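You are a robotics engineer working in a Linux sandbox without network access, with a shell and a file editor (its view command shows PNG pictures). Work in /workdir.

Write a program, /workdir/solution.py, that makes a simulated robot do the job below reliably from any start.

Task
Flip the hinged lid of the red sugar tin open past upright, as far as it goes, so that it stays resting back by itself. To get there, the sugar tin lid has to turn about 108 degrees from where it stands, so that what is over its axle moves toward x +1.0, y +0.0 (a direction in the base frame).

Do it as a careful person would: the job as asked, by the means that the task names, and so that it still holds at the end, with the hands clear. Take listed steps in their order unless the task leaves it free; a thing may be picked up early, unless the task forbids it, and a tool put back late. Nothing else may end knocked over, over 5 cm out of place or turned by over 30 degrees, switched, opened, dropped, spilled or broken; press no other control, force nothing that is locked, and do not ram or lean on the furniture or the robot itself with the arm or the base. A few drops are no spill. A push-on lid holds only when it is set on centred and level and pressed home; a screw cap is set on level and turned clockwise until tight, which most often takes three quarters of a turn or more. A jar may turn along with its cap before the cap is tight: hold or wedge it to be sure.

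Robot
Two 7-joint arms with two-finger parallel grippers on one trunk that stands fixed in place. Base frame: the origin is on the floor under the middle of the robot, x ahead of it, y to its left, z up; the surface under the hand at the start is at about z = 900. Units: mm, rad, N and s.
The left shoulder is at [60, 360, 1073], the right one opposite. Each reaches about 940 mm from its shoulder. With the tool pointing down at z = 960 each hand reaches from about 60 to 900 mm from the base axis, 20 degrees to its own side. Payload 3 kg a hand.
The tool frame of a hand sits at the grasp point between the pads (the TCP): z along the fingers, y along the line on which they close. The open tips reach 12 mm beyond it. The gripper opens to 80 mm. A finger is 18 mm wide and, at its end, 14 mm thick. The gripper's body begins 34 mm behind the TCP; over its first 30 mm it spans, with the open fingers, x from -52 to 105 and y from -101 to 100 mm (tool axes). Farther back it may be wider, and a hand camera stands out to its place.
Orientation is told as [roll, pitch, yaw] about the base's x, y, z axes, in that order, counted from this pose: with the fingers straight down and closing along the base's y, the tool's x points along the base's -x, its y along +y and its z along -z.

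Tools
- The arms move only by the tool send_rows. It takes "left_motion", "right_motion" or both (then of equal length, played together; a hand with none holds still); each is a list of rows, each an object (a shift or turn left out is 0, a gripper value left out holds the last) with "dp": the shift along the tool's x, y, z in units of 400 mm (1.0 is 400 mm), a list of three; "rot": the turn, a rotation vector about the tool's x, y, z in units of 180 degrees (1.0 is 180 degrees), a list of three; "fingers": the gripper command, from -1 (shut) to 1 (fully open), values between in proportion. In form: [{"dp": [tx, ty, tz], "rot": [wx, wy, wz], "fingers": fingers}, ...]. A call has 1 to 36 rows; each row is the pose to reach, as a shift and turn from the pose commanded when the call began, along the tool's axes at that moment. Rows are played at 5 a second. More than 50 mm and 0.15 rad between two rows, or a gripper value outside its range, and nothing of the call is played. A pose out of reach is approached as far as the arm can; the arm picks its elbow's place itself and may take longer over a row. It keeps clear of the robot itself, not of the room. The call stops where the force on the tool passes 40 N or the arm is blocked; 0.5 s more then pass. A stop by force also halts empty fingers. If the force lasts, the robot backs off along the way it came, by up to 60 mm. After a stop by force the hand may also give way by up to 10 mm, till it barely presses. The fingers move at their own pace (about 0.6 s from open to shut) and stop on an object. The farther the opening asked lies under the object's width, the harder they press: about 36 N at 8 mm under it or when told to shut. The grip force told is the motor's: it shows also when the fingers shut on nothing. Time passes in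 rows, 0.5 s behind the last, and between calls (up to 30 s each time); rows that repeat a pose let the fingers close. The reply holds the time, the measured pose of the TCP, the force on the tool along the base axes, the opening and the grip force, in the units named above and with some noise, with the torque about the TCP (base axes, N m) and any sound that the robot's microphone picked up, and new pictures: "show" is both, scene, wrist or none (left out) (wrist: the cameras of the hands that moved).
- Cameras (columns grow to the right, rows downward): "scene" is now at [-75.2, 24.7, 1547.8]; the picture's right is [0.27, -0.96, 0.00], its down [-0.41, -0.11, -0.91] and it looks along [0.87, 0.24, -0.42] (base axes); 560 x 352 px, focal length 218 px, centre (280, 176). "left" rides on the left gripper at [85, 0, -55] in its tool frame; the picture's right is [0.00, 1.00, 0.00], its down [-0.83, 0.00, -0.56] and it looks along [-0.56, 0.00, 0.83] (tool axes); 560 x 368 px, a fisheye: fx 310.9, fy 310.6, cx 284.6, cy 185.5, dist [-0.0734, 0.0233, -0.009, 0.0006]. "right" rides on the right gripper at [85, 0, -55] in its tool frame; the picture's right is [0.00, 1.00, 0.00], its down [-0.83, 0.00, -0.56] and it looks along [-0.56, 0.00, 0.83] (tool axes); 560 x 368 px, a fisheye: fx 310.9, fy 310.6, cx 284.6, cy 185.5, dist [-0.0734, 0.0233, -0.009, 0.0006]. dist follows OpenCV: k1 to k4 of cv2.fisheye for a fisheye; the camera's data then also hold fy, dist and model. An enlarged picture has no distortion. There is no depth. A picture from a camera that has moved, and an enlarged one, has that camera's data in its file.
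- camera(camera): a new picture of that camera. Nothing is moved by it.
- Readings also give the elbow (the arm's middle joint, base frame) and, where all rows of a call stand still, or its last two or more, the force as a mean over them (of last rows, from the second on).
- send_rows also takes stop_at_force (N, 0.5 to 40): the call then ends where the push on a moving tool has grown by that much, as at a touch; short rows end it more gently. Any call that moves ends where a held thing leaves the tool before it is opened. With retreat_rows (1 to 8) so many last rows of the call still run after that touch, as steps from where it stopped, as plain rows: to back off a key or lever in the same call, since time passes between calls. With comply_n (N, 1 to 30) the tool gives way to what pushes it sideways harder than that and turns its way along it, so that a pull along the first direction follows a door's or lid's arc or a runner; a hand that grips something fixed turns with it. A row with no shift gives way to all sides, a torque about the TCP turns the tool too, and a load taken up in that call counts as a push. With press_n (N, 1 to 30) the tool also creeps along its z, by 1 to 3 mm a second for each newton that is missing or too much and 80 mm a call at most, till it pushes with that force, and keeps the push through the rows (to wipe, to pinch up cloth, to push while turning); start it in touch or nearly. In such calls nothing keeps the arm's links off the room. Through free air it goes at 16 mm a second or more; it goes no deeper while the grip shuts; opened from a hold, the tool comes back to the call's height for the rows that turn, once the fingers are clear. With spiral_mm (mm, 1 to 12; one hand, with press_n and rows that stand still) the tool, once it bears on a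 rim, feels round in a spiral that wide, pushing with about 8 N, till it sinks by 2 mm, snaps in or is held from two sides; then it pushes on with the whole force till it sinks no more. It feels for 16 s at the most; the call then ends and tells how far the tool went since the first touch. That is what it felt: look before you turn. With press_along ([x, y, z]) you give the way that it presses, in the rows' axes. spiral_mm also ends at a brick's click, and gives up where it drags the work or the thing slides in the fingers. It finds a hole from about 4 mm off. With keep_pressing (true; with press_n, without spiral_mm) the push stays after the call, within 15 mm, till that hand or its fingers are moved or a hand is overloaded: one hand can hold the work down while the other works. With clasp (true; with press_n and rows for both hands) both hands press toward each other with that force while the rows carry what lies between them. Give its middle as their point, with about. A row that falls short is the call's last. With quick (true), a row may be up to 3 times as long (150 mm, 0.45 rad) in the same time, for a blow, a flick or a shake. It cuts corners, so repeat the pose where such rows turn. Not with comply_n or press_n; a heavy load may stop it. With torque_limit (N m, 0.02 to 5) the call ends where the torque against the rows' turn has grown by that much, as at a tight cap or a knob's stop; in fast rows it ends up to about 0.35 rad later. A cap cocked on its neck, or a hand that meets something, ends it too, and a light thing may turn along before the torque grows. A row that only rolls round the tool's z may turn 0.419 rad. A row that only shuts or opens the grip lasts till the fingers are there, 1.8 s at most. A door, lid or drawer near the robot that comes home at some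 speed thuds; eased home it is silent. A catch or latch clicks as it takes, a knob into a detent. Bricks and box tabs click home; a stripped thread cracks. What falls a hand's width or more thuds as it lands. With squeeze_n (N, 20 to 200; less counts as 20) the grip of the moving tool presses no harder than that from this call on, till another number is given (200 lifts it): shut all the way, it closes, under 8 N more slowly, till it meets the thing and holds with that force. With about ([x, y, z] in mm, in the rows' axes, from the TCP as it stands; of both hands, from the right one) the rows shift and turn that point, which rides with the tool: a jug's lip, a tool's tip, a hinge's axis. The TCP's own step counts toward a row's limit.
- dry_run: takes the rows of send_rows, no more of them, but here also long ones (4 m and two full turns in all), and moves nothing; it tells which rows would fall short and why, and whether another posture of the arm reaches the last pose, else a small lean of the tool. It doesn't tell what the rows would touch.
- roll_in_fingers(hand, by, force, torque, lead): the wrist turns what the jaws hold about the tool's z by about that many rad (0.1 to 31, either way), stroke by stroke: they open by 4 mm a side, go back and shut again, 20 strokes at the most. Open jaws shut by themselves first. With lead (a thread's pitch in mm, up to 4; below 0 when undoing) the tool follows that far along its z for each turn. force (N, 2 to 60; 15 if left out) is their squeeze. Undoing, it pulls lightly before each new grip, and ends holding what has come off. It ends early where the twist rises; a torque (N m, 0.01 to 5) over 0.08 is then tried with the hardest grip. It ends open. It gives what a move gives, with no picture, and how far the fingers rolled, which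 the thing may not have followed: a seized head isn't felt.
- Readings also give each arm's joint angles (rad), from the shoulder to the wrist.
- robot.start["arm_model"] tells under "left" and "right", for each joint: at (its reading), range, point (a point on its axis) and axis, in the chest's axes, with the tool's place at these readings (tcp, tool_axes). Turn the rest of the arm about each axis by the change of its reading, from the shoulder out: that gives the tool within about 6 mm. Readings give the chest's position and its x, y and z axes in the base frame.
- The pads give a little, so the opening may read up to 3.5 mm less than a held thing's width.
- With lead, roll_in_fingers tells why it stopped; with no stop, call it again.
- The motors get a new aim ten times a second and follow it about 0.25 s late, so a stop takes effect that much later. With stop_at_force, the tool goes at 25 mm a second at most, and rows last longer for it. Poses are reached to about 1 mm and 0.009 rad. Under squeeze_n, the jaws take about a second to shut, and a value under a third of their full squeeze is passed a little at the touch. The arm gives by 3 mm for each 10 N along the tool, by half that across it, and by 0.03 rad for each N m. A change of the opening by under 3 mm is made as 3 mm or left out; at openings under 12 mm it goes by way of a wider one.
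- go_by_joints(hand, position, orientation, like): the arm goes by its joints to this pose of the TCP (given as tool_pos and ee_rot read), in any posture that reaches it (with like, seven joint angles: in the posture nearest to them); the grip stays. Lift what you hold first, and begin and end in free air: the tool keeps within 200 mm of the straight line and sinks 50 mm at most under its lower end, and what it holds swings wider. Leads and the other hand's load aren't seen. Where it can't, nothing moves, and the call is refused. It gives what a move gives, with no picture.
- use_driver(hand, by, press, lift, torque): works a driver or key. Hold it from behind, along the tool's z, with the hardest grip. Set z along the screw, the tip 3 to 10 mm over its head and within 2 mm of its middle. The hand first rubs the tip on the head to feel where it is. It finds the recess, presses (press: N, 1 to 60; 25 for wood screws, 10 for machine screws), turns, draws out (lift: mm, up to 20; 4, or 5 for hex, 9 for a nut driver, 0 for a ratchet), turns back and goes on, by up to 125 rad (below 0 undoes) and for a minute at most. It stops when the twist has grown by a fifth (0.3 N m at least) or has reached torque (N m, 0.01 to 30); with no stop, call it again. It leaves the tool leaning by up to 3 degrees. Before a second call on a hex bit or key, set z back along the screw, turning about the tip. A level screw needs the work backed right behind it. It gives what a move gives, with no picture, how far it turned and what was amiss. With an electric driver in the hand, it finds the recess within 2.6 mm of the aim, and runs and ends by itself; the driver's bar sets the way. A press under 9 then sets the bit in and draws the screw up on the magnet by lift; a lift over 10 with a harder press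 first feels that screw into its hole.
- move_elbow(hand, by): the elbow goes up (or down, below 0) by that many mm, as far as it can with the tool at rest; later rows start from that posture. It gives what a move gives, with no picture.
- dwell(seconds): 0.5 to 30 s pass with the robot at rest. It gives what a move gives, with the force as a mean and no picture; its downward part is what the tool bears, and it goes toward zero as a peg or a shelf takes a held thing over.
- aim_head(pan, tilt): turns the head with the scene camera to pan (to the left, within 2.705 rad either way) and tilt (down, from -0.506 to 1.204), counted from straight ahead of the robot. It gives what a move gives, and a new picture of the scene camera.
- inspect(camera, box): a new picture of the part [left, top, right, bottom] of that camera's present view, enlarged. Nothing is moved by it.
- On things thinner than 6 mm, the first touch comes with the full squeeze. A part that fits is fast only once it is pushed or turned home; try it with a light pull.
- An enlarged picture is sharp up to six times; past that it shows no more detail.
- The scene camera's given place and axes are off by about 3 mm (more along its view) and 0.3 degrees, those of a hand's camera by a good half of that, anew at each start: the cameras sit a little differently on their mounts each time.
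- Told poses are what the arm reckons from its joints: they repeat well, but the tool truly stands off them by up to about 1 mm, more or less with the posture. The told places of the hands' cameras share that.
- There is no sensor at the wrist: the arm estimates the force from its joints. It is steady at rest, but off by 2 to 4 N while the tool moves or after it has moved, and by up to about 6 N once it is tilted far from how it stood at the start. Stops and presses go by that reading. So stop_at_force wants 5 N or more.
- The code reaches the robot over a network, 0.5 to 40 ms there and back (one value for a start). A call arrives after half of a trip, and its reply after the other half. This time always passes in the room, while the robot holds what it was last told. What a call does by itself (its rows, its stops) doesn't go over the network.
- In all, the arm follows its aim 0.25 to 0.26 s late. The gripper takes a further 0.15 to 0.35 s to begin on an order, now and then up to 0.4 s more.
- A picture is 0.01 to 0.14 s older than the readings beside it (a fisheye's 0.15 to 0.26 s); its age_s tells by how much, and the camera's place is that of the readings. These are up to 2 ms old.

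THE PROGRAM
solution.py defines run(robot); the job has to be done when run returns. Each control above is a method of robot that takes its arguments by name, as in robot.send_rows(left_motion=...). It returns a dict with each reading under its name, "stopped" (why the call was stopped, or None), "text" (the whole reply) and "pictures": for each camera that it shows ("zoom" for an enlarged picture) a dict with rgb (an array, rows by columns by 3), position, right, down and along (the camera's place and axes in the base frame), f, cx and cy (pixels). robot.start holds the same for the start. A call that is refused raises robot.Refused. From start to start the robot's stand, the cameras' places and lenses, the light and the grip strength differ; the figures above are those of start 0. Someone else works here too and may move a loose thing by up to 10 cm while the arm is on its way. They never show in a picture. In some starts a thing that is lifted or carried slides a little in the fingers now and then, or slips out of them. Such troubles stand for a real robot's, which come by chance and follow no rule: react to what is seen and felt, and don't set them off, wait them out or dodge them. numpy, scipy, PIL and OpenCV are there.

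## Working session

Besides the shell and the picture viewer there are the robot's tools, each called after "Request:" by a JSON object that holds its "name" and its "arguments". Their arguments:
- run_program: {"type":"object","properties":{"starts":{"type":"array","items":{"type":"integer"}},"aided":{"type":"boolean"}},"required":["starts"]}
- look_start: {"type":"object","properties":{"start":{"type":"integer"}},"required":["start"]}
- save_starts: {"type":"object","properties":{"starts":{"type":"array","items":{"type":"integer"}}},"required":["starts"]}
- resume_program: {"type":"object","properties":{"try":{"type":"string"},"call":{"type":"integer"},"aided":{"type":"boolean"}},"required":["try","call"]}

Start 0 reads:
time: 0.0
left_tool_pos: [516.2, 173.7, 1337.7]
left_ee_rot: [0.0, 0.0, 0.0]
left_wrist_force: [0.0, 0.0, 0.0]
left_ft_torque: [0.0, 0.0, 0.0]
left_width: 80.1
left_finger_force: 0.1
left_joint angles: [0.288, -0.129, 0.089, 1.525, 0.012, 1.745, 0.379]
left_elbow: [97.0, 341.1, 1396.9]
right_tool_pos: [611.9, -315.1, 1282.4]
right_ee_rot: [0.0, 0.0, 0.0]
right_wrist_force: [0.0, 0.0, 0.0]
right_ft_torque: [0.0, 0.0, 0.0]
right_width: 80.1
right_finger_force: 0.1
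right_joint angles: [0.093, 0.012, -0.012, 1.508, 0.0, 1.621, 0.08]
right_elbow: [146.1, -353.1, 1388.1]
chest position: [0.1, -0.0, 1072.9]
chest axes: [[1.0, 0.0, 0.0], [0.0, 1.0, 0.0], [0.0, 0.0, 1.0]]
head pan, tilt: [0.271, 0.435]
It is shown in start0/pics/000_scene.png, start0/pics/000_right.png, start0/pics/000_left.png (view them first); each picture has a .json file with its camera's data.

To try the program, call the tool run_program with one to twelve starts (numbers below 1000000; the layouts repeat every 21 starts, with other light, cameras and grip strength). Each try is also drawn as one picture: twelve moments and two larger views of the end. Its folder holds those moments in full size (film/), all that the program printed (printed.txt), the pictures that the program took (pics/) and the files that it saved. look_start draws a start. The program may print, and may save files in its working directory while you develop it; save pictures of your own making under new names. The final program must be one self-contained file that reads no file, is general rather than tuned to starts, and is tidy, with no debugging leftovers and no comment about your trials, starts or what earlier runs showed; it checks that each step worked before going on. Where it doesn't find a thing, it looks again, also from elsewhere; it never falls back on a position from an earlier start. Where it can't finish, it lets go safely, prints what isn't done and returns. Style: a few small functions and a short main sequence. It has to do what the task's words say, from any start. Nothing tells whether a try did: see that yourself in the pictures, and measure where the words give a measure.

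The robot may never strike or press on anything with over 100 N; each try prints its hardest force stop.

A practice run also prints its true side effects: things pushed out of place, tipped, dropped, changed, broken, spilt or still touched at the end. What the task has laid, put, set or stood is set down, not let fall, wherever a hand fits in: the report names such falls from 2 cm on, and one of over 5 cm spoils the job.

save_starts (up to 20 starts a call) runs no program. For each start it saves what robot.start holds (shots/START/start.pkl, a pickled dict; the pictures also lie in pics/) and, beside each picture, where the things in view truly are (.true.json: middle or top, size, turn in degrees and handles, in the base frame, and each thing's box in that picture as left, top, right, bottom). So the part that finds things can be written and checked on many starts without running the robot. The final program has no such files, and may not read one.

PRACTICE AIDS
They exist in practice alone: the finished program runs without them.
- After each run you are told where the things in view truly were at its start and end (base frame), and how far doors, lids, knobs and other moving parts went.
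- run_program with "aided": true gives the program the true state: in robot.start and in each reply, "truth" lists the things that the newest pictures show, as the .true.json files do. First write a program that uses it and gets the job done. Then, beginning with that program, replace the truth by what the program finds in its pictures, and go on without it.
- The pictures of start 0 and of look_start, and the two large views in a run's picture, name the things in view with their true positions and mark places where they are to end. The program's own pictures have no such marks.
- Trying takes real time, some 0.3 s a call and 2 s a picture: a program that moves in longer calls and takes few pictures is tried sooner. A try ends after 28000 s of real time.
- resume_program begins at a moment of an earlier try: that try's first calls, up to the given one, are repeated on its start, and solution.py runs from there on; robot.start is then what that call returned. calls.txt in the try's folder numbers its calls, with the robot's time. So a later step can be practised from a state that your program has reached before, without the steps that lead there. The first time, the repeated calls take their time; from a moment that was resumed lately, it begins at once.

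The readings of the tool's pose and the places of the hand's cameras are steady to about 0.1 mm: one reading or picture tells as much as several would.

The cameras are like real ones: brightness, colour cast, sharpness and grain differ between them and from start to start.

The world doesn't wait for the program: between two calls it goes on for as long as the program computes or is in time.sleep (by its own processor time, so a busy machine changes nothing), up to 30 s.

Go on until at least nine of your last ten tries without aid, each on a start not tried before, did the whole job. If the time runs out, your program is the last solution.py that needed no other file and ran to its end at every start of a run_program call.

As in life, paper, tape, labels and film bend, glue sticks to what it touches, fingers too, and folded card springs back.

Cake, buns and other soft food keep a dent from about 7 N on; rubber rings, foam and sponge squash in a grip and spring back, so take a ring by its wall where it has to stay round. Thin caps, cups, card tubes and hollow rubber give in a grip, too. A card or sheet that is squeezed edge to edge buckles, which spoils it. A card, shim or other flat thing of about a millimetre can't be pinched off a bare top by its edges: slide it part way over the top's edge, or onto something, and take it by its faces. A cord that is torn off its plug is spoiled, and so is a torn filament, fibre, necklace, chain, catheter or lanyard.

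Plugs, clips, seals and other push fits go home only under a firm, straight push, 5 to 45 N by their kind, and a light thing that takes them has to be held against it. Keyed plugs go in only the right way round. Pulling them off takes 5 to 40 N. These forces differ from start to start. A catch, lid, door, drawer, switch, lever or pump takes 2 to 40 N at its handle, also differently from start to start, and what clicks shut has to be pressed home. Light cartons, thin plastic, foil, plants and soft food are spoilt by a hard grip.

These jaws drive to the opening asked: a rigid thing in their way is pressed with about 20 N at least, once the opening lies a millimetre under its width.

```bash
cd /workdir; ls -laR . | head -50; cat start0/pics/*.json
```

```text
.:
total 16
drwxr-xr-x  4 agent agent 4096 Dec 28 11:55 .
drwxr-xr-x 22 root  root  4096 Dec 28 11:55 ..
drwxr-xr-x  2 agent agent 4096 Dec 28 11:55 pics
drwxr-xr-x  3 agent agent 4096 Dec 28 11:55 start0

./pics:
total 8
drwxr-xr-x 2 agent agent 4096 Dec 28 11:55 .
drwxr-xr-x 4 agent agent 4096 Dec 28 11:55 ..

./start0:
total 12
drwxr-xr-x 3 agent agent 4096 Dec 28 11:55 .
drwxr-xr-x 4 agent agent 4096 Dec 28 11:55 ..
drwxr-xr-x 2 agent agent 4096 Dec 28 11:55 pics

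./start0/pics:
total 848
drwxr-xr-x 2 agent agent   4096 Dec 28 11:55 .
drwxr-xr-x 3 agent agent   4096 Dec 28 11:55 ..
-rw-r--r-- 1 agent agent    270 Jan  1  1970 000_left.json
-rw-r--r-- 1 agent agent 257920 Jan  1  1970 000_left.png
-rw-r--r-- 1 agent agent    269 Jan  1  1970 000_right.json
-rw-r--r-- 1 agent agent 288185 Jan  1  1970 000_right.png
-rw-r--r-- 1 agent agent    194 Jan  1  1970 000_scene.json
-rw-r--r-- 1 agent agent 295129 Jan  1  1970 000_scene.png
{"position": [430.9, 174.3, 1392.3], "right": [0.0014, 1.0, 0.0001], "down": [0.8275, -0.0012, 0.5615], "along": [0.5615, -0.0006, -0.8275], "f": 310.9, "cx": 284.6, "cy": 185.5, "fy": 310.6, "dist": [-0.0734, 0.0233, -0.009, 0.0006], "model": "fisheye", "age_s": 0.223}{"position": [526.7, -315.1, 1337.9], "right": [0.001, 1.0, 0.0002], "down": [0.8276, -0.001, 0.5614], "along": [0.5614, -0.0005, -0.8276], "f": 310.9, "cx": 284.6, "cy": 185.5, "fy": 310.6, "dist": [-0.0734, 0.0233, -0.009, 0.0006], "model": "fisheye", "age_s": 0.243}{"position": [-75.2, 24.7, 1547.8], "right": [0.2678, -0.9635, 0.0], "down": [-0.4053, -0.1127, -0.9072], "along": [0.8741, 0.243, -0.4207], "f": 218.2, "cx": 280.0, "cy": 176.0, "age_s": 0.048}
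```

View /workdir/start0/pics/000_scene.png

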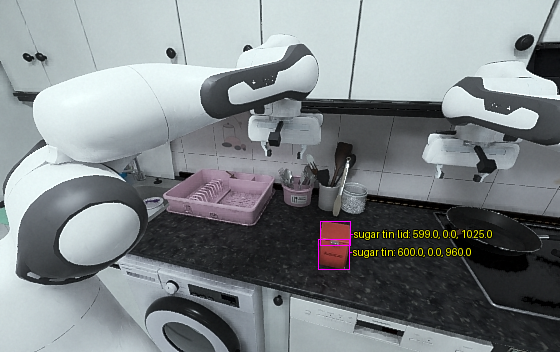

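View /workdir/start0/pics/000_right.png

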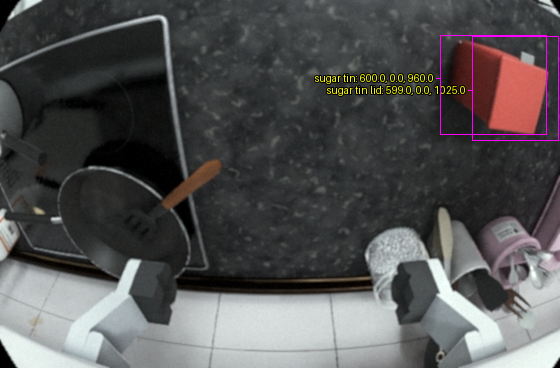

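View /workdir/start0/pics/000_left.png

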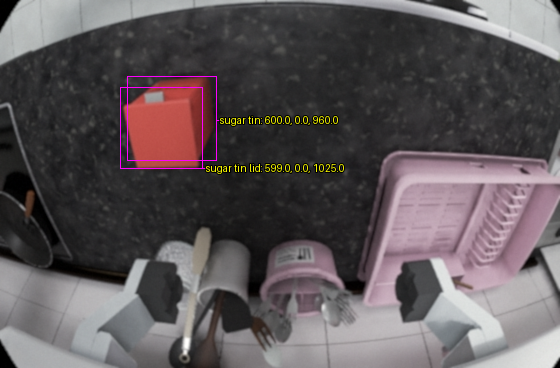

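Request:
{"name": "save_starts", "arguments": {"starts": [0,1,2,3,4,5,6,7,8,9,10,11,12,13,14,15,16,17,18,19]}}

```text
shots/0: start.pkl, pics/000_scene.true.json, pics/000_right.true.json, pics/000_left.true.json
shots/1: start.pkl, pics/000_scene.true.json, pics/000_right.true.json, pics/000_left.true.json
shots/2: start.pkl, pics/000_scene.true.json, pics/000_right.true.json, pics/000_left.true.json
shots/3: start.pkl, pics/000_scene.true.json, pics/000_right.true.json, pics/000_left.true.json
shots/4: start.pkl, pics/000_scene.true.json, pics/000_right.true.json, pics/000_left.true.json
shots/5: start.pkl, pics/000_scene.true.json, pics/000_right.true.json, pics/000_left.true.json
shots/6: start.pkl, pics/000_scene.true.json, pics/000_right.true.json, pics/000_left.true.json
shots/7: start.pkl, pics/000_scene.true.json, pics/000_right.true.json, pics/000_left.true.json
shots/8: start.pkl, pics/000_scene.true.json, pics/000_right.true.json, pics/000_left.true.json
shots/9: start.pkl, pics/000_scene.true.json, pics/000_right.true.json, pics/000_left.true.json
shots/10: start.pkl, pics/000_scene.true.json, pics/000_right.true.json, pics/000_left.true.json
shots/11: start.pkl, pics/000_scene.true.json, pics/000_right.true.json, pics/000_left.true.json
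shots/12: start.pkl, pics/000_scene.true.json, pics/000_right.true.json, pics/000_left.true.json
shots/13: start.pkl, pics/000_scene.true.json, pics/000_right.true.json, pics/000_left.true.json
shots/14: start.pkl, pics/000_scene.true.json, pics/000_right.true.json, pics/000_left.true.json
shots/15: start.pkl, pics/000_scene.true.json, pics/000_right.true.json, pics/000_left.true.json
shots/16: start.pkl, pics/000_scene.true.json, pics/000_right.true.json, pics/000_left.true.json
shots/17: start.pkl, pics/000_scene.true.json, pics/000_right.true.json, pics/000_left.true.json
shots/18: start.pkl, pics/000_scene.true.json, pics/000_right.true.json, pics/000_left.true.json
shots/19: start.pkl, pics/000_scene.true.json, pics/000_right.true.json, pics/000_left.true.json
```

```bash
cd /workdir; ls shots/0 shots/0/pics; cat shots/0/pics/*.true.json; echo; python3 -c "
import pickle,numpy as np
s=pickle.load(open('shots/0/start.pkl','rb'))
for k,v in s.items():
    if k=='pictures':
        for c,p in v.items(): print(c,{a:(b if a!='rgb' else b.shape) for a,b in p.items()})
    else: print(k,':',v)
"; nproc; free -g; python3 -V; pip list 2>/dev/null
```

```text
shots/0:
pics
start.pkl

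shots/0/pics:
000_left.json
000_left.png
000_left.true.json
000_right.json
000_right.png
000_right.true.json
000_scene.json
000_scene.png
000_scene.true.json
{"time_s": 0.0, "things": [{"name": "sugar tin lid", "centre": [599.0, 0.0, 1025.0], "handles": [[542.0, 0.0, 1025.0]], "moves": "turns", "axis": [0.0, 1.0, 0.0], "pivot": [651.0, 0.0, 1022.0], "now": -0.0, "shut_open": [0.0, 110.0], "box": [120, 87, 202, 168]}, {"name": "sugar tin", "centre": [600.0, 0.0, 960.0], "size": [100.0, 100.0, 120.0], "yaw": -90.0, "tilt": 0, "foot_top_z": [900.0, 1020.0], "box": [127, 76, 216, 160]}]}{"time_s": 0.0, "things": [{"name": "sugar tin lid", "centre": [599.0, 0.0, 1025.0], "handles": [[542.0, 0.0, 1025.0]], "moves": "turns", "axis": [0.0, 1.0, 0.0], "pivot": [651.0, 0.0, 1022.0], "now": -0.0, "shut_open": [0.0, 110.0], "box": [472, 36, 558, 140]}, {"name": "sugar tin", "centre": [600.0, 0.0, 960.0], "size": [100.0, 100.0, 120.0], "yaw": -90.0, "tilt": 0, "foot_top_z": [900.0, 1020.0], "box": [440, 35, 546, 134]}]}{"time_s": 0.0, "things": [{"name": "sugar tin lid", "centre": [599.0, 0.0, 1025.0], "handles": [[542.0, 0.0, 1025.0]], "moves": "turns", "axis": [0.0, 1.0, 0.0], "pivot": [651.0, 0.0, 1022.0], "now": -0.0, "shut_open": [0.0, 110.0], "box": [320, 221, 350, 245]}, {"name": "sugar tin", "centre": [600.0, 0.0, 960.0], "size": [100.0, 100.0, 120.0], "yaw": -90.0, "tilt": 0, "foot_top_z": [900.0, 1020.0], "box": [318, 239, 349, 269]}]}
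stopped : None
text : time: 0.0
left_tool_pos: [516.2, 173.7, 1337.7]
left_ee_rot: [0.0, 0.0, 0.0]
left_wrist_force: [0.0, 0.0, 0.0]
left_ft_torque: [0.0, 0.0, 0.0]
left_width: 80.1
left_finger_force: 0.1
left_joint angles: [0.288, -0.129, 0.089, 1.525, 0.012, 1.745, 0.379]
left_elbow: [97.0, 341.1, 1396.9]
right_tool_pos: [611.9, -315.1, 1282.4]
right_ee_rot: [0.0, 0.0, 0.0]
right_wrist_force: [0.0, 0.0, 0.0]
right_ft_torque: [0.0, 0.0, 0.0]
right_width: 80.1
right_finger_force: 0.1
right_joint angles: [0.093, 0.012, -0.012, 1.508, 0.0, 1.621, 0.08]
right_elbow: [146.1, -353.1, 1388.1]
chest position: [0.1, -0.0, 1072.9]
chest axes: [[1.0, 0.0, 0.0], [0.0, 1.0, 0.0], [0.0, 0.0, 1.0]]
head pan, tilt: [0.271, 0.435]
time : 0.0
left_tool_pos : [516.2, 173.7, 1337.7]
left_ee_rot : [0.0, 0.0, 0.0]
left_wrist_force : [0.0, 0.0, 0.0]
left_ft_torque : [0.0, 0.0, 0.0]
left_width : 80.1
left_finger_force : 0.1
left_joint angles : [0.288, -0.129, 0.089, 1.525, 0.012, 1.745, 0.379]
left_elbow : [97.0, 341.1, 1396.9]
right_tool_pos : [611.9, -315.1, 1282.4]
right_ee_rot : [0.0, 0.0, 0.0]
right_wrist_force : [0.0, 0.0, 0.0]
right_ft_torque : [0.0, 0.0, 0.0]
right_width : 80.1
right_finger_force : 0.1
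right_joint angles : [0.093, 0.012, -0.012, 1.508, 0.0, 1.621, 0.08]
right_elbow : [146.1, -353.1, 1388.1]
chest position : [0.1, -0.0, 1072.9]
chest axes : [[1.0, 0.0, 0.0], [0.0, 1.0, 0.0], [0.0, 0.0, 1.0]]
head pan, tilt : [0.271, 0.435]
scene {'position': array([ -75.2,   24.7, 1547.8]), 'right': array([ 0.2678, -0.9635,  0.    ]), 'down': array([-0.4053, -0.1127, -0.9072]), 'along': array([ 0.8741,  0.243 , -0.4207]), 'f': 218.2, 'cx': 280.0, 'cy': 176.0, 'age_s': 0.048, 'rgb': (352, 560, 3)}
right {'position': array([ 526.7, -315.1, 1337.9]), 'right': array([1.e-03, 1.e+00, 2.e-04]), 'down': array([ 0.8276, -0.001 ,  0.5614]), 'along': array([ 5.614e-01, -5.000e-04, -8.276e-01]), 'f': 310.9, 'cx': 284.6, 'cy': 185.5, 'fy': 310.6, 'dist': array([-0.0734,  0.0233, -0.009 ,  0.0006]), 'model': 'fisheye', 'age_s': 0.243, 'rgb': (368, 560, 3)}
left {'position': array([ 430.9,  174.3, 1392.3]), 'right': array([1.4e-03, 1.0e+00, 1.0e-04]), 'down': array([ 0.8275, -0.0012,  0.5615]), 'along': array([ 5.615e-01, -6.000e-04, -8.275e-01]), 'f': 310.9, 'cx': 284.6, 'cy': 185.5, 'fy': 310.6, 'dist': array([-0.0734,  0.0233, -0.009 ,  0.0006]), 'model': 'fisheye', 'age_s': 0.223, 'rgb': (368, 560, 3)}
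arm_model : {'left': {'at': [0.28746, -0.12985, 0.08954, 1.52542, 0.01169, 1.7455, 0.37909], 'range': [[-2.86234, 2.86234], [-1.72788, 1.72788], [-2.86234, 2.86234], [0.10472, 3.03687], [-2.86234, 2.86234], [-0.57596, 3.12414], [-3.64774, 2.07694]], 'point': [[60.0, 360.0, 0.0], [60.0, 360.0, 0.0], [20.7, 371.6, 313.3], [96.8, 341.4, 324.0], [434.5, 206.1, 472.0], [434.5, 206.1, 472.0], [516.3, 173.6, 365.0]], 'axis': [[0.0, 0.0, -1.0], [0.2835, 0.959, 0.0], [0.1242, -0.0367, -0.9916], [0.3675, 0.93, 0.0116], [-0.9151, 0.3638, -0.1739], [0.3694, 0.9293, 0.0001], [0.0, 0.0, 1.0]], 'slides': [False, False, False, False, False, False, False], 'tcp': [516.3, 173.6, 265.0], 'tool_axes': [[-1.0, -0.0006, 0.0], [-0.0006, 1.0, 0.0], [0.0, 0.0, -1.0]]}, 'right': {'at': [0.09285, 0.01274, -0.01187, 1.50831, 0.00035, 1.62071, 0.08046], 'range': [[-2.86234, 2.86234], [-1.72788, 1.72788], [-2.86234, 2.86234], [0.10472, 3.03687], [-2.86234, 2.86234], [-0.57596, 3.12414], [-3.64774, 2.07694]], 'point': [[60.0, -360.0, 0.0], [60.0, -360.0, 0.0], [64.0, -359.6, 316.0], [146.2, -353.0, 314.9], [524.4, -322.2, 416.4], [524.4, -322.2, 416.4], [612.1, -315.1, 309.4]], 'axis': [[0.0, 0.0, 1.0], [-0.0928, 0.9957, 0.0], [0.0127, 0.0012, 0.9999], [-0.0809, 0.9967, -0.0002], [0.9955, 0.0808, 0.0497], [-0.0809, 0.9967, 0.0001], [-0.0003, 0.0001, -1.0]], 'slides': [False, False, False, False, False, False, False], 'tcp': [612.1, -315.1, 209.4], 'tool_axes': [[-1.0, -0.0005, 0.0003], [-0.0005, 1.0, 0.0001], [-0.0003, 0.0001, -1.0]]}}
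2
               total        used        free      shared  buff/cache   available
Mem:               3           0           3           0           0           3
Swap:              0           0           0
Python 3.13.15
```

Request:
{"name": "save_starts", "arguments": {"starts": [20,21,22,23,24,25,26,27,28,29,30,31,32,33,34,35,36,37,38,39]}}

```text
shots/20: start.pkl, pics/000_scene.true.json, pics/000_right.true.json, pics/000_left.true.json
shots/21: start.pkl, pics/000_scene.true.json, pics/000_right.true.json, pics/000_left.true.json
shots/22: start.pkl, pics/000_scene.true.json, pics/000_right.true.json, pics/000_left.true.json
shots/23: start.pkl, pics/000_scene.true.json, pics/000_right.true.json, pics/000_left.true.json
shots/24: start.pkl, pics/000_scene.true.json, pics/000_right.true.json, pics/000_left.true.json
shots/25: start.pkl, pics/000_scene.true.json, pics/000_right.true.json, pics/000_left.true.json
shots/26: start.pkl, pics/000_scene.true.json, pics/000_right.true.json, pics/000_left.true.json
shots/27: start.pkl, pics/000_scene.true.json, pics/000_right.true.json, pics/000_left.true.json
shots/28: start.pkl, pics/000_scene.true.json, pics/000_right.true.json, pics/000_left.true.json
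shots/29: start.pkl, pics/000_scene.true.json, pics/000_right.true.json, pics/000_left.true.json
shots/30: start.pkl, pics/000_scene.true.json, pics/000_right.true.json, pics/000_left.true.json
shots/31: start.pkl, pics/000_scene.true.json, pics/000_right.true.json, pics/000_left.true.json
shots/32: start.pkl, pics/000_scene.true.json, pics/000_right.true.json, pics/000_left.true.json
shots/33: start.pkl, pics/000_scene.true.json, pics/000_right.true.json, pics/000_left.true.json
shots/34: start.pkl, pics/000_scene.true.json, pics/000_right.true.json, pics/000_left.true.json
shots/35: start.pkl, pics/000_scene.true.json, pics/000_right.true.json, pics/000_left.true.json
shots/36: start.pkl, pics/000_scene.true.json, pics/000_right.true.json, pics/000_left.true.json
shots/37: start.pkl, pics/000_scene.true.json, pics/000_right.true.json, pics/000_left.true.json
shots/38: start.pkl, pics/000_scene.true.json, pics/000_right.true.json, pics/000_left.true.json
shots/39: start.pkl, pics/000_scene.true.json, pics/000_right.true.json, pics/000_left.true.json
```

```bash
cd /workdir; cat > tab.py <<'E'
import pickle,json,numpy as np,glob
from PIL import Image,ImageDraw
for i in range(40):
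    s=pickle.load(open(f'shots/{i}/start.pkl','rb'))
    th={}
    seen=[]
    for c in ['scene','left','right']:
        t=json.load(open(f'shots/{i}/pics/000_{c}.true.json'))['things']
        for x in t: th[x['name']]=x
        if t: seen.append(c[0])
    l=th.get('sugar tin lid');b=th.get('sugar tin')
    print(i,''.join(seen),b['centre'],b['size'],b['yaw'],'|',l['centre'],l['handles'],l['pivot'],l['axis'],l['now'],l['shut_open'],[k for k in th if 'sugar' not in k])
    print('     ',s['left_tool_pos'],s['left_ee_rot'],s['right_tool_pos'],s['right_ee_rot'],s['chest position'],s['head pan, tilt'])
for k,(a,b) in enumerate([(0,12),(12,24)]):
    M=Image.new('RGB',(560*3,352*4))
    for j,i in enumerate(range(a,b)):
        im=Image.open(f'shots/{i}/pics/000_scene.png').convert('RGB'); ImageDraw.Draw(im).text((5,5),str(i),fill=(255,255,0))
        M.paste(im,(560*(j%3),352*(j//3)))
    M.save(f'pics/m{k}.png')
E
python3 tab.py
```

```text
0 slr [600.0, 0.0, 960.0] [100.0, 100.0, 120.0] -90.0 | [599.0, 0.0, 1025.0] [[542.0, 0.0, 1025.0]] [651.0, 0.0, 1022.0] [0.0, 1.0, 0.0] -0.0 [0.0, 110.0] []
      [516.2, 173.7, 1337.7] [0.0, 0.0, 0.0] [611.9, -315.1, 1282.4] [0.0, 0.0, 0.0] [0.1, -0.0, 1072.9] [0.271, 0.435]
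1 slr [550.0, -50.0, 960.0] [100.0, 100.0, 120.0] -90.0 | [549.0, -50.0, 1025.0] [[492.0, -50.0, 1025.0]] [601.0, -50.0, 1022.0] [0.0, 1.0, 0.0] -0.0 [0.0, 110.0] ['fork']
      [544.5, 197.9, 1302.0] [0.0, 0.002, 0.0] [505.8, -267.9, 1298.7] [0.0, 0.0, 0.0] [-0.1, -0.0, 1072.9] [0.017, 0.813]
2 slr [550.0, 0.0, 960.0] [100.0, 100.0, 120.0] -90.0 | [549.0, 0.0, 1025.0] [[492.0, 0.0, 1025.0]] [601.0, 0.0, 1022.0] [0.0, 1.0, 0.0] -0.0 [0.0, 110.0] ['fork', 'spoon', 'plastic cooking spoon', 'wooden fork', 'nylon scraper', 'cutlery drainer']
      [610.4, 241.8, 1258.5] [0.002, -0.002, 0.0] [596.5, -295.3, 1279.1] [0.0, 0.0, 0.0] [-0.2, 0.1, 1073.1] [-0.098, 0.733]
3 slr [600.0, 0.0, 960.0] [100.0, 100.0, 120.0] -90.0 | [599.0, 0.0, 1025.0] [[542.0, 0.0, 1025.0]] [651.0, 0.0, 1022.0] [0.0, 1.0, 0.0] -0.0 [0.0, 110.0] ['fork', 'wooden fork', 'plastic cooking spoon']
      [591.6, 225.7, 1270.0] [0.0, 0.0, 0.0] [448.2, -184.9, 1348.1] [0.0, 0.0, 0.0] [0.1, 0.0, 1072.9] [0.243, 0.634]
4 slr [550.0, -50.0, 960.0] [100.0, 100.0, 120.0] -90.0 | [549.0, -50.0, 1025.0] [[492.0, -50.0, 1025.0]] [601.0, -50.0, 1022.0] [0.0, 1.0, 0.0] -0.0 [0.0, 110.0] ['fork', 'wooden fork', 'plastic cooking spoon']
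      [521.9, 119.0, 1256.5] [0.0, 0.0, 0.0] [427.0, -230.5, 1362.9] [0.0, 0.0, 0.0] [0.2, -0.1, 1072.9] [-0.272, 0.634]
5 slr [550.0, 0.0, 960.0] [100.0, 100.0, 120.0] -90.0 | [549.0, 0.0, 1025.0] [[492.0, 0.0, 1025.0]] [601.0, 0.0, 1022.0] [0.0, 1.0, 0.0] -0.0 [0.0, 110.0] []
      [514.0, 227.8, 1329.9] [0.0, 0.0, 0.0] [514.8, -200.2, 1307.4] [0.002, 0.002, 0.0] [0.1, -0.1, 1072.9] [0.056, 0.682]
6 slr [600.0, 0.0, 960.0] [100.0, 100.0, 120.0] -90.0 | [599.0, 0.0, 1025.0] [[542.0, 0.0, 1025.0]] [651.0, 0.0, 1022.0] [0.0, 1.0, 0.0] -0.0 [0.0, 110.0] []
      [519.7, 199.2, 1282.2] [0.0, 0.0, 0.0] [454.9, -167.6, 1320.9] [0.0, 0.0, 0.0] [-0.1, 0.1, 1073.0] [0.302, 0.75]Traceback (most recent call last):
  File "/workdir/tab.py", line 12, in <module>
    print(i,''.join(seen),b['centre'],b['size'],b['yaw'],'|',l['centre'],l['handles'],l['pivot'],l['axis'],l['now'],l['shut_open'],[k for k in th if 'sugar' not in k])
                          ~^^^^^^^^^^
TypeError: 'NoneType' object is not subscriptable
```

View /workdir/pics/m0.png

```text
The path /workdir/pics/m0.png does not exist. Please provide a valid path.
```

View /workdir/pics/m1.png

```text
The path /workdir/pics/m1.png does not exist. Please provide a valid path.
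```

```bash
cd /workdir; sed -i "s/^    print(i,''.join/    if b is None or l is None: print(i,th)\n    else: print(i,''.join/" tab.py; python3 tab.py | tail -n +15
```

```text
7 {'sugar tin lid': {'name': 'sugar tin lid', 'centre': [549.0, -50.0, 1025.0], 'handles': [[492.0, -50.0, 1025.0]], 'moves': 'turns', 'axis': [0.0, 1.0, 0.0], 'pivot': [601.0, -50.0, 1022.0], 'now': -0.0, 'shut_open': [0.0, 110.0], 'box': [404, 89, 482, 168]}}
      [533.4, 213.9, 1322.3] [-0.002, 0.0, -0.002] [468.1, -286.9, 1346.1] [0.0, -0.002, 0.0] [0.1, -0.1, 1072.7] [0.164, 0.822]
8 slr [550.0, 0.0, 960.0] [100.0, 100.0, 120.0] -90.0 | [549.0, 0.0, 1025.0] [[492.0, 0.0, 1025.0]] [601.0, 0.0, 1022.0] [0.0, 1.0, 0.0] -0.0 [0.0, 110.0] []
      [542.4, 231.1, 1337.5] [0.0, 0.0, 0.0] [534.6, -209.4, 1341.7] [0.0, 0.0, -0.002] [0.0, 0.1, 1073.1] [0.049, 0.452]
9 {'sugar tin lid': {'name': 'sugar tin lid', 'centre': [599.0, 0.0, 1025.0], 'handles': [[542.0, 0.0, 1025.0]], 'moves': 'turns', 'axis': [0.0, 1.0, 0.0], 'pivot': [651.0, 0.0, 1022.0], 'now': -0.0, 'shut_open': [0.0, 110.0], 'box': [375, 135, 446, 203]}}
      [530.8, 262.9, 1342.5] [0.0, 0.0, 0.0] [443.3, -197.2, 1356.7] [0.0, 0.0, 0.0] [0.1, 0.1, 1073.1] [-0.405, 0.644]
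10 slr [550.0, -50.0, 960.0] [100.0, 100.0, 120.0] -90.0 | [549.0, -50.0, 1025.0] [[492.0, -50.0, 1025.0]] [601.0, -50.0, 1022.0] [0.0, 1.0, 0.0] -0.0 [0.0, 110.0] ['tongs lock ring', 'fork']
      [527.2, 168.6, 1276.8] [0.0, 0.0, 0.0] [620.2, -289.0, 1297.8] [0.0, 0.0, -0.001] [-0.0, 0.1, 1073.1] [0.29, 0.696]
11 {'sugar tin lid': {'name': 'sugar tin lid', 'centre': [549.0, 0.0, 1025.0], 'handles': [[492.0, 0.0, 1025.0]], 'moves': 'turns', 'axis': [0.0, 1.0, 0.0], 'pivot': [601.0, 0.0, 1022.0], 'now': -0.0, 'shut_open': [0.0, 110.0], 'box': [396, 66, 476, 147]}}
      [449.9, 184.0, 1353.8] [-0.003, -0.002, 0.002] [493.7, -228.4, 1366.1] [-0.002, 0.0, 0.003] [0.2, 0.1, 1073.0] [0.229, 0.716]
12 slr [600.0, 0.0, 960.0] [100.0, 100.0, 120.0] -90.0 | [599.0, 0.0, 1025.0] [[542.0, 0.0, 1025.0]] [651.0, 0.0, 1022.0] [0.0, 1.0, 0.0] -0.0 [0.0, 110.0] ['fork', 'spoon', 'wooden fork', 'plastic cooking spoon', 'nylon scraper']
      [624.6, 256.2, 1260.2] [0.0, 0.0, 0.0] [453.1, -173.0, 1278.2] [0.0, 0.0, 0.0] [-0.1, -0.1, 1073.1] [-0.01, 0.581]
13 slr [550.0, -50.0, 960.0] [100.0, 100.0, 120.0] -90.0 | [549.0, -50.0, 1025.0] [[492.0, -50.0, 1025.0]] [601.0, -50.0, 1022.0] [0.0, 1.0, 0.0] -0.0 [0.0, 110.0] []
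      [470.3, 119.6, 1298.2] [0.0, 0.0, 0.0] [526.5, -322.5, 1332.6] [0.0, 0.0, 0.0] [-0.1, 0.2, 1073.1] [-0.291, 0.733]
14 slr [550.0, 0.0, 960.0] [100.0, 100.0, 120.0] -90.0 | [549.0, 0.0, 1025.0] [[492.0, 0.0, 1025.0]] [601.0, 0.0, 1022.0] [0.0, 1.0, 0.0] -0.0 [0.0, 110.0] []
      [451.3, 176.9, 1365.3] [-0.002, 0.0, -0.002] [459.5, -156.3, 1340.1] [0.0, 0.0, 0.0] [-0.0, 0.2, 1073.1] [-0.218, 0.606]
15 slr [550.0, -50.0, 960.0] [100.0, 100.0, 120.0] -90.0 | [549.0, -50.0, 1025.0] [[492.0, -50.0, 1025.0]] [601.0, -50.0, 1022.0] [0.0, 1.0, 0.0] -0.0 [0.0, 110.0] []
      [467.8, 128.8, 1307.8] [0.0, 0.0, 0.0] [423.8, -235.4, 1360.7] [0.0, 0.0, 0.0] [-0.2, -0.1, 1073.2] [-0.3, 0.574]
16 slr [550.0, 0.0, 960.0] [100.0, 100.0, 120.0] -90.0 | [549.0, 0.0, 1025.0] [[492.0, 0.0, 1025.0]] [601.0, 0.0, 1022.0] [0.0, 1.0, 0.0] -0.0 [0.0, 110.0] ['fork', 'spoon']
      [587.5, 304.2, 1319.7] [0.0, 0.0, 0.0] [460.5, -153.4, 1338.3] [0.0, 0.0, -0.002] [0.0, 0.1, 1073.1] [-0.321, 0.742]
17 slr [550.0, 0.0, 960.0] [100.0, 100.0, 120.0] -90.0 | [549.0, 0.0, 1025.0] [[492.0, 0.0, 1025.0]] [601.0, 0.0, 1022.0] [0.0, 1.0, 0.0] -0.0 [0.0, 110.0] ['fork']
      [549.4, 259.7, 1299.3] [0.0, 0.0, -0.002] [595.5, -268.5, 1292.5] [0.0, 0.0, 0.0] [0.1, -0.0, 1072.9] [-0.326, 0.66]
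18 slr [550.0, 0.0, 960.0] [100.0, 100.0, 120.0] -90.0 | [549.0, 0.0, 1025.0] [[492.0, 0.0, 1025.0]] [601.0, 0.0, 1022.0] [0.0, 1.0, 0.0] -0.0 [0.0, 110.0] []
      [453.1, 173.5, 1338.4] [0.0, 0.0, 0.0] [535.6, -172.8, 1292.0] [0.0, 0.0, 0.0] [-0.1, 0.0, 1072.8] [0.236, 0.712]
19 slr [550.0, 0.0, 960.0] [100.0, 100.0, 120.0] -90.0 | [549.0, 0.0, 1025.0] [[492.0, 0.0, 1025.0]] [601.0, 0.0, 1022.0] [0.0, 1.0, 0.0] -0.0 [0.0, 110.0] []
      [535.9, 188.0, 1355.4] [0.0, 0.0, 0.0] [627.6, -299.0, 1266.5] [0.0, 0.0, 0.0] [-0.1, -0.1, 1073.0] [0.288, 0.855]
20 slr [550.0, 0.0, 960.0] [100.0, 100.0, 120.0] -90.0 | [549.0, 0.0, 1025.0] [[492.0, 0.0, 1025.0]] [601.0, 0.0, 1022.0] [0.0, 1.0, 0.0] -0.0 [0.0, 110.0] []
      [449.6, 182.2, 1289.3] [0.0, 0.0, 0.0] [449.8, -181.6, 1363.4] [0.0, 0.0, 0.0] [0.1, -0.1, 1072.9] [0.145, 0.733]
21 slr [600.0, 0.0, 960.0] [100.0, 100.0, 120.0] -90.0 | [599.0, 0.0, 1025.0] [[542.0, 0.0, 1025.0]] [651.0, 0.0, 1022.0] [0.0, 1.0, 0.0] -0.0 [0.0, 110.0] ['fork']
      [592.8, 296.4, 1278.5] [0.0, 0.0, 0.0] [449.4, -183.0, 1281.3] [-0.001, 0.0, 0.0] [0.1, 0.0, 1073.0] [-0.175, 0.634]
22 slr [550.0, -50.0, 960.0] [100.0, 100.0, 120.0] -90.0 | [549.0, -50.0, 1025.0] [[492.0, -50.0, 1025.0]] [601.0, -50.0, 1022.0] [0.0, 1.0, 0.0] -0.0 [0.0, 110.0] []
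      [453.6, 171.6, 1316.0] [0.0, 0.002, -0.002] [471.8, -288.9, 1298.6] [0.0, 0.0, 0.0] [0.0, -0.0, 1073.0] [0.051, 0.517]
23 slr [550.0, 0.0, 960.0] [100.0, 100.0, 120.0] -90.0 | [549.0, 0.0, 1025.0] [[492.0, 0.0, 1025.0]] [601.0, 0.0, 1022.0] [0.0, 1.0, 0.0] -0.0 [0.0, 110.0] []
      [463.0, 145.2, 1287.5] [0.0, 0.0, 0.0] [615.5, -297.5, 1305.2] [0.0, 0.0, 0.0] [-0.0, 0.1, 1073.0] [-0.026, 0.634]
24 slr [600.0, 0.0, 960.0] [100.0, 100.0, 120.0] -90.0 | [599.0, 0.0, 1025.0] [[542.0, 0.0, 1025.0]] [651.0, 0.0, 1022.0] [0.0, 1.0, 0.0] -0.0 [0.0, 110.0] []
      [561.1, 303.0, 1275.9] [0.0, 0.002, 0.0] [630.8, -262.4, 1271.6] [0.0, 0.0, 0.002] [-0.1, 0.1, 1072.8] [-0.304, 0.548]
25 slr [550.0, -50.0, 960.0] [100.0, 100.0, 120.0] -90.0 | [549.0, -50.0, 1025.0] [[492.0, -50.0, 1025.0]] [601.0, -50.0, 1022.0] [0.0, 1.0, 0.0] -0.0 [0.0, 110.0] ['fork']
      [539.5, 190.2, 1285.3] [0.0, 0.0, 0.0] [510.0, -255.3, 1311.4] [-0.002, -0.002, 0.003] [0.0, 0.0, 1072.9] [-0.117, 0.625]
26 slr [550.0, 0.0, 960.0] [100.0, 100.0, 120.0] -90.0 | [549.0, 0.0, 1025.0] [[492.0, 0.0, 1025.0]] [601.0, 0.0, 1022.0] [0.0, 1.0, 0.0] -0.0 [0.0, 110.0] []
      [474.4, 230.1, 1296.0] [0.0, 0.0, 0.0] [501.8, -178.2, 1314.9] [0.0, 0.0, 0.0] [-0.0, 0.0, 1072.9] [0.18, 0.552]
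27 slr [600.0, 0.0, 960.0] [100.0, 100.0, 120.0] -90.0 | [599.0, 0.0, 1025.0] [[542.0, 0.0, 1025.0]] [651.0, 0.0, 1022.0] [0.0, 1.0, 0.0] -0.0 [0.0, 110.0] []
      [440.7, 203.4, 1362.9] [0.0, 0.0, 0.0] [524.9, -196.8, 1297.8] [0.0, 0.0, 0.0] [0.1, 0.0, 1072.8] [0.18, 0.794]
28 slr [550.0, -50.0, 960.0] [100.0, 100.0, 120.0] -90.0 | [549.0, -50.0, 1025.0] [[492.0, -50.0, 1025.0]] [601.0, -50.0, 1022.0] [0.0, 1.0, 0.0] -0.0 [0.0, 110.0] []
      [468.8, 124.3, 1296.1] [0.0, -0.002, 0.0] [446.2, -191.0, 1317.1] [0.0, 0.0, 0.0] [-0.1, 0.0, 1073.0] [-0.429, 0.869]
29 slr [550.0, 0.0, 960.0] [100.0, 100.0, 120.0] -90.0 | [549.0, 0.0, 1025.0] [[492.0, 0.0, 1025.0]] [601.0, 0.0, 1022.0] [0.0, 1.0, 0.0] -0.0 [0.0, 110.0] []
      [495.2, 227.6, 1294.4] [-0.005, 0.005, 0.0] [476.3, -227.3, 1271.3] [0.0, 0.0, 0.0] [0.1, -0.1, 1072.9] [-0.066, 0.679]
30 slr [600.0, 0.0, 960.0] [100.0, 100.0, 120.0] -90.0 | [599.0, 0.0, 1025.0] [[542.0, 0.0, 1025.0]] [651.0, 0.0, 1022.0] [0.0, 1.0, 0.0] -0.0 [0.0, 110.0] []
      [453.6, 172.4, 1363.7] [0.0, 0.002, -0.002] [520.9, -163.9, 1322.2] [0.0, 0.002, 0.0] [0.0, 0.1, 1073.1] [-0.375, 0.81]
31 slr [550.0, -50.0, 960.0] [100.0, 100.0, 120.0] -90.0 | [549.0, -50.0, 1025.0] [[492.0, -50.0, 1025.0]] [601.0, -50.0, 1022.0] [0.0, 1.0, 0.0] -0.0 [0.0, 110.0] []
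      [461.7, 148.4, 1346.8] [0.0, 0.0, 0.0] [492.2, -286.3, 1263.6] [0.0, 0.0, 0.0] [0.0, 0.0, 1073.0] [-0.323, 0.862]
32 slr [550.0, 0.0, 960.0] [100.0, 100.0, 120.0] -90.0 | [549.0, 0.0, 1025.0] [[492.0, 0.0, 1025.0]] [601.0, 0.0, 1022.0] [0.0, 1.0, 0.0] -0.0 [0.0, 110.0] []
      [480.4, 217.5, 1300.9] [-0.002, 0.002, 0.0] [455.9, -165.6, 1363.6] [0.0, 0.0, 0.002] [0.2, -0.2, 1073.2] [0.0, 0.813]
33 slr [600.0, 0.0, 960.0] [100.0, 100.0, 120.0] -90.0 | [599.0, 0.0, 1025.0] [[542.0, 0.0, 1025.0]] [651.0, 0.0, 1022.0] [0.0, 1.0, 0.0] -0.0 [0.0, 110.0] []
      [448.1, 186.9, 1287.1] [-0.002, 0.0, 0.002] [456.0, -165.2, 1342.5] [0.0, 0.0, 0.0] [-0.1, 0.1, 1073.2] [0.038, 0.501]
34 slr [550.0, -50.0, 960.0] [100.0, 100.0, 120.0] -90.0 | [549.0, -50.0, 1025.0] [[492.0, -50.0, 1025.0]] [601.0, -50.0, 1022.0] [0.0, 1.0, 0.0] -0.0 [0.0, 110.0] []
      [469.3, 123.6, 1335.2] [0.0, 0.0, 0.0] [540.8, -298.3, 1351.1] [0.0, 0.0, -0.002] [-0.1, -0.0, 1073.2] [0.106, 0.611]
35 slr [550.0, 0.0, 960.0] [100.0, 100.0, 120.0] -90.0 | [549.0, 0.0, 1025.0] [[492.0, 0.0, 1025.0]] [601.0, 0.0, 1022.0] [0.0, 1.0, 0.0] -0.0 [0.0, 110.0] []
      [537.9, 275.0, 1305.4] [0.0, 0.0, 0.0] [497.3, -213.5, 1281.9] [0.0, 0.0, 0.0] [0.1, 0.1, 1072.8] [-0.367, 0.735]
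36 slr [550.0, -50.0, 960.0] [100.0, 100.0, 120.0] -90.0 | [549.0, -50.0, 1025.0] [[492.0, -50.0, 1025.0]] [601.0, -50.0, 1022.0] [0.0, 1.0, 0.0] -0.0 [0.0, 110.0] ['fork']
      [541.6, 183.4, 1277.2] [0.0, 0.0, 0.0] [545.2, -250.2, 1346.3] [0.0, 0.002, 0.0] [0.1, -0.0, 1073.1] [-0.29, 0.817]
37 slr [550.0, 0.0, 960.0] [100.0, 100.0, 120.0] -90.0 | [549.0, 0.0, 1025.0] [[492.0, 0.0, 1025.0]] [601.0, 0.0, 1022.0] [0.0, 1.0, 0.0] -0.0 [0.0, 110.0] []
      [511.6, 169.6, 1266.0] [0.0, 0.002, 0.0] [504.6, -238.7, 1359.6] [0.0, 0.0, 0.0] [0.1, 0.0, 1073.0] [-0.243, 0.66]
38 slr [550.0, 0.0, 960.0] [100.0, 100.0, 120.0] -90.0 | [549.0, 0.0, 1025.0] [[492.0, 0.0, 1025.0]] [601.0, 0.0, 1022.0] [0.0, 1.0, 0.0] -0.0 [0.0, 110.0] []
      [461.0, 150.9, 1345.9] [0.0, 0.002, 0.002] [554.4, -227.3, 1330.7] [0.0, 0.0, 0.0] [-0.1, 0.0, 1073.0] [-0.148, 0.552]
39 slr [550.0, 0.0, 960.0] [100.0, 100.0, 120.0] -90.0 | [549.0, 0.0, 1025.0] [[492.0, 0.0, 1025.0]] [601.0, 0.0, 1022.0] [0.0, 1.0, 0.0] -0.0 [0.0, 110.0] []
      [446.5, 190.2, 1307.3] [0.0, 0.0, 0.0] [558.1, -246.3, 1310.8] [0.0, -0.002, 0.002] [0.0, -0.0, 1072.9] [-0.202, 0.66]
```

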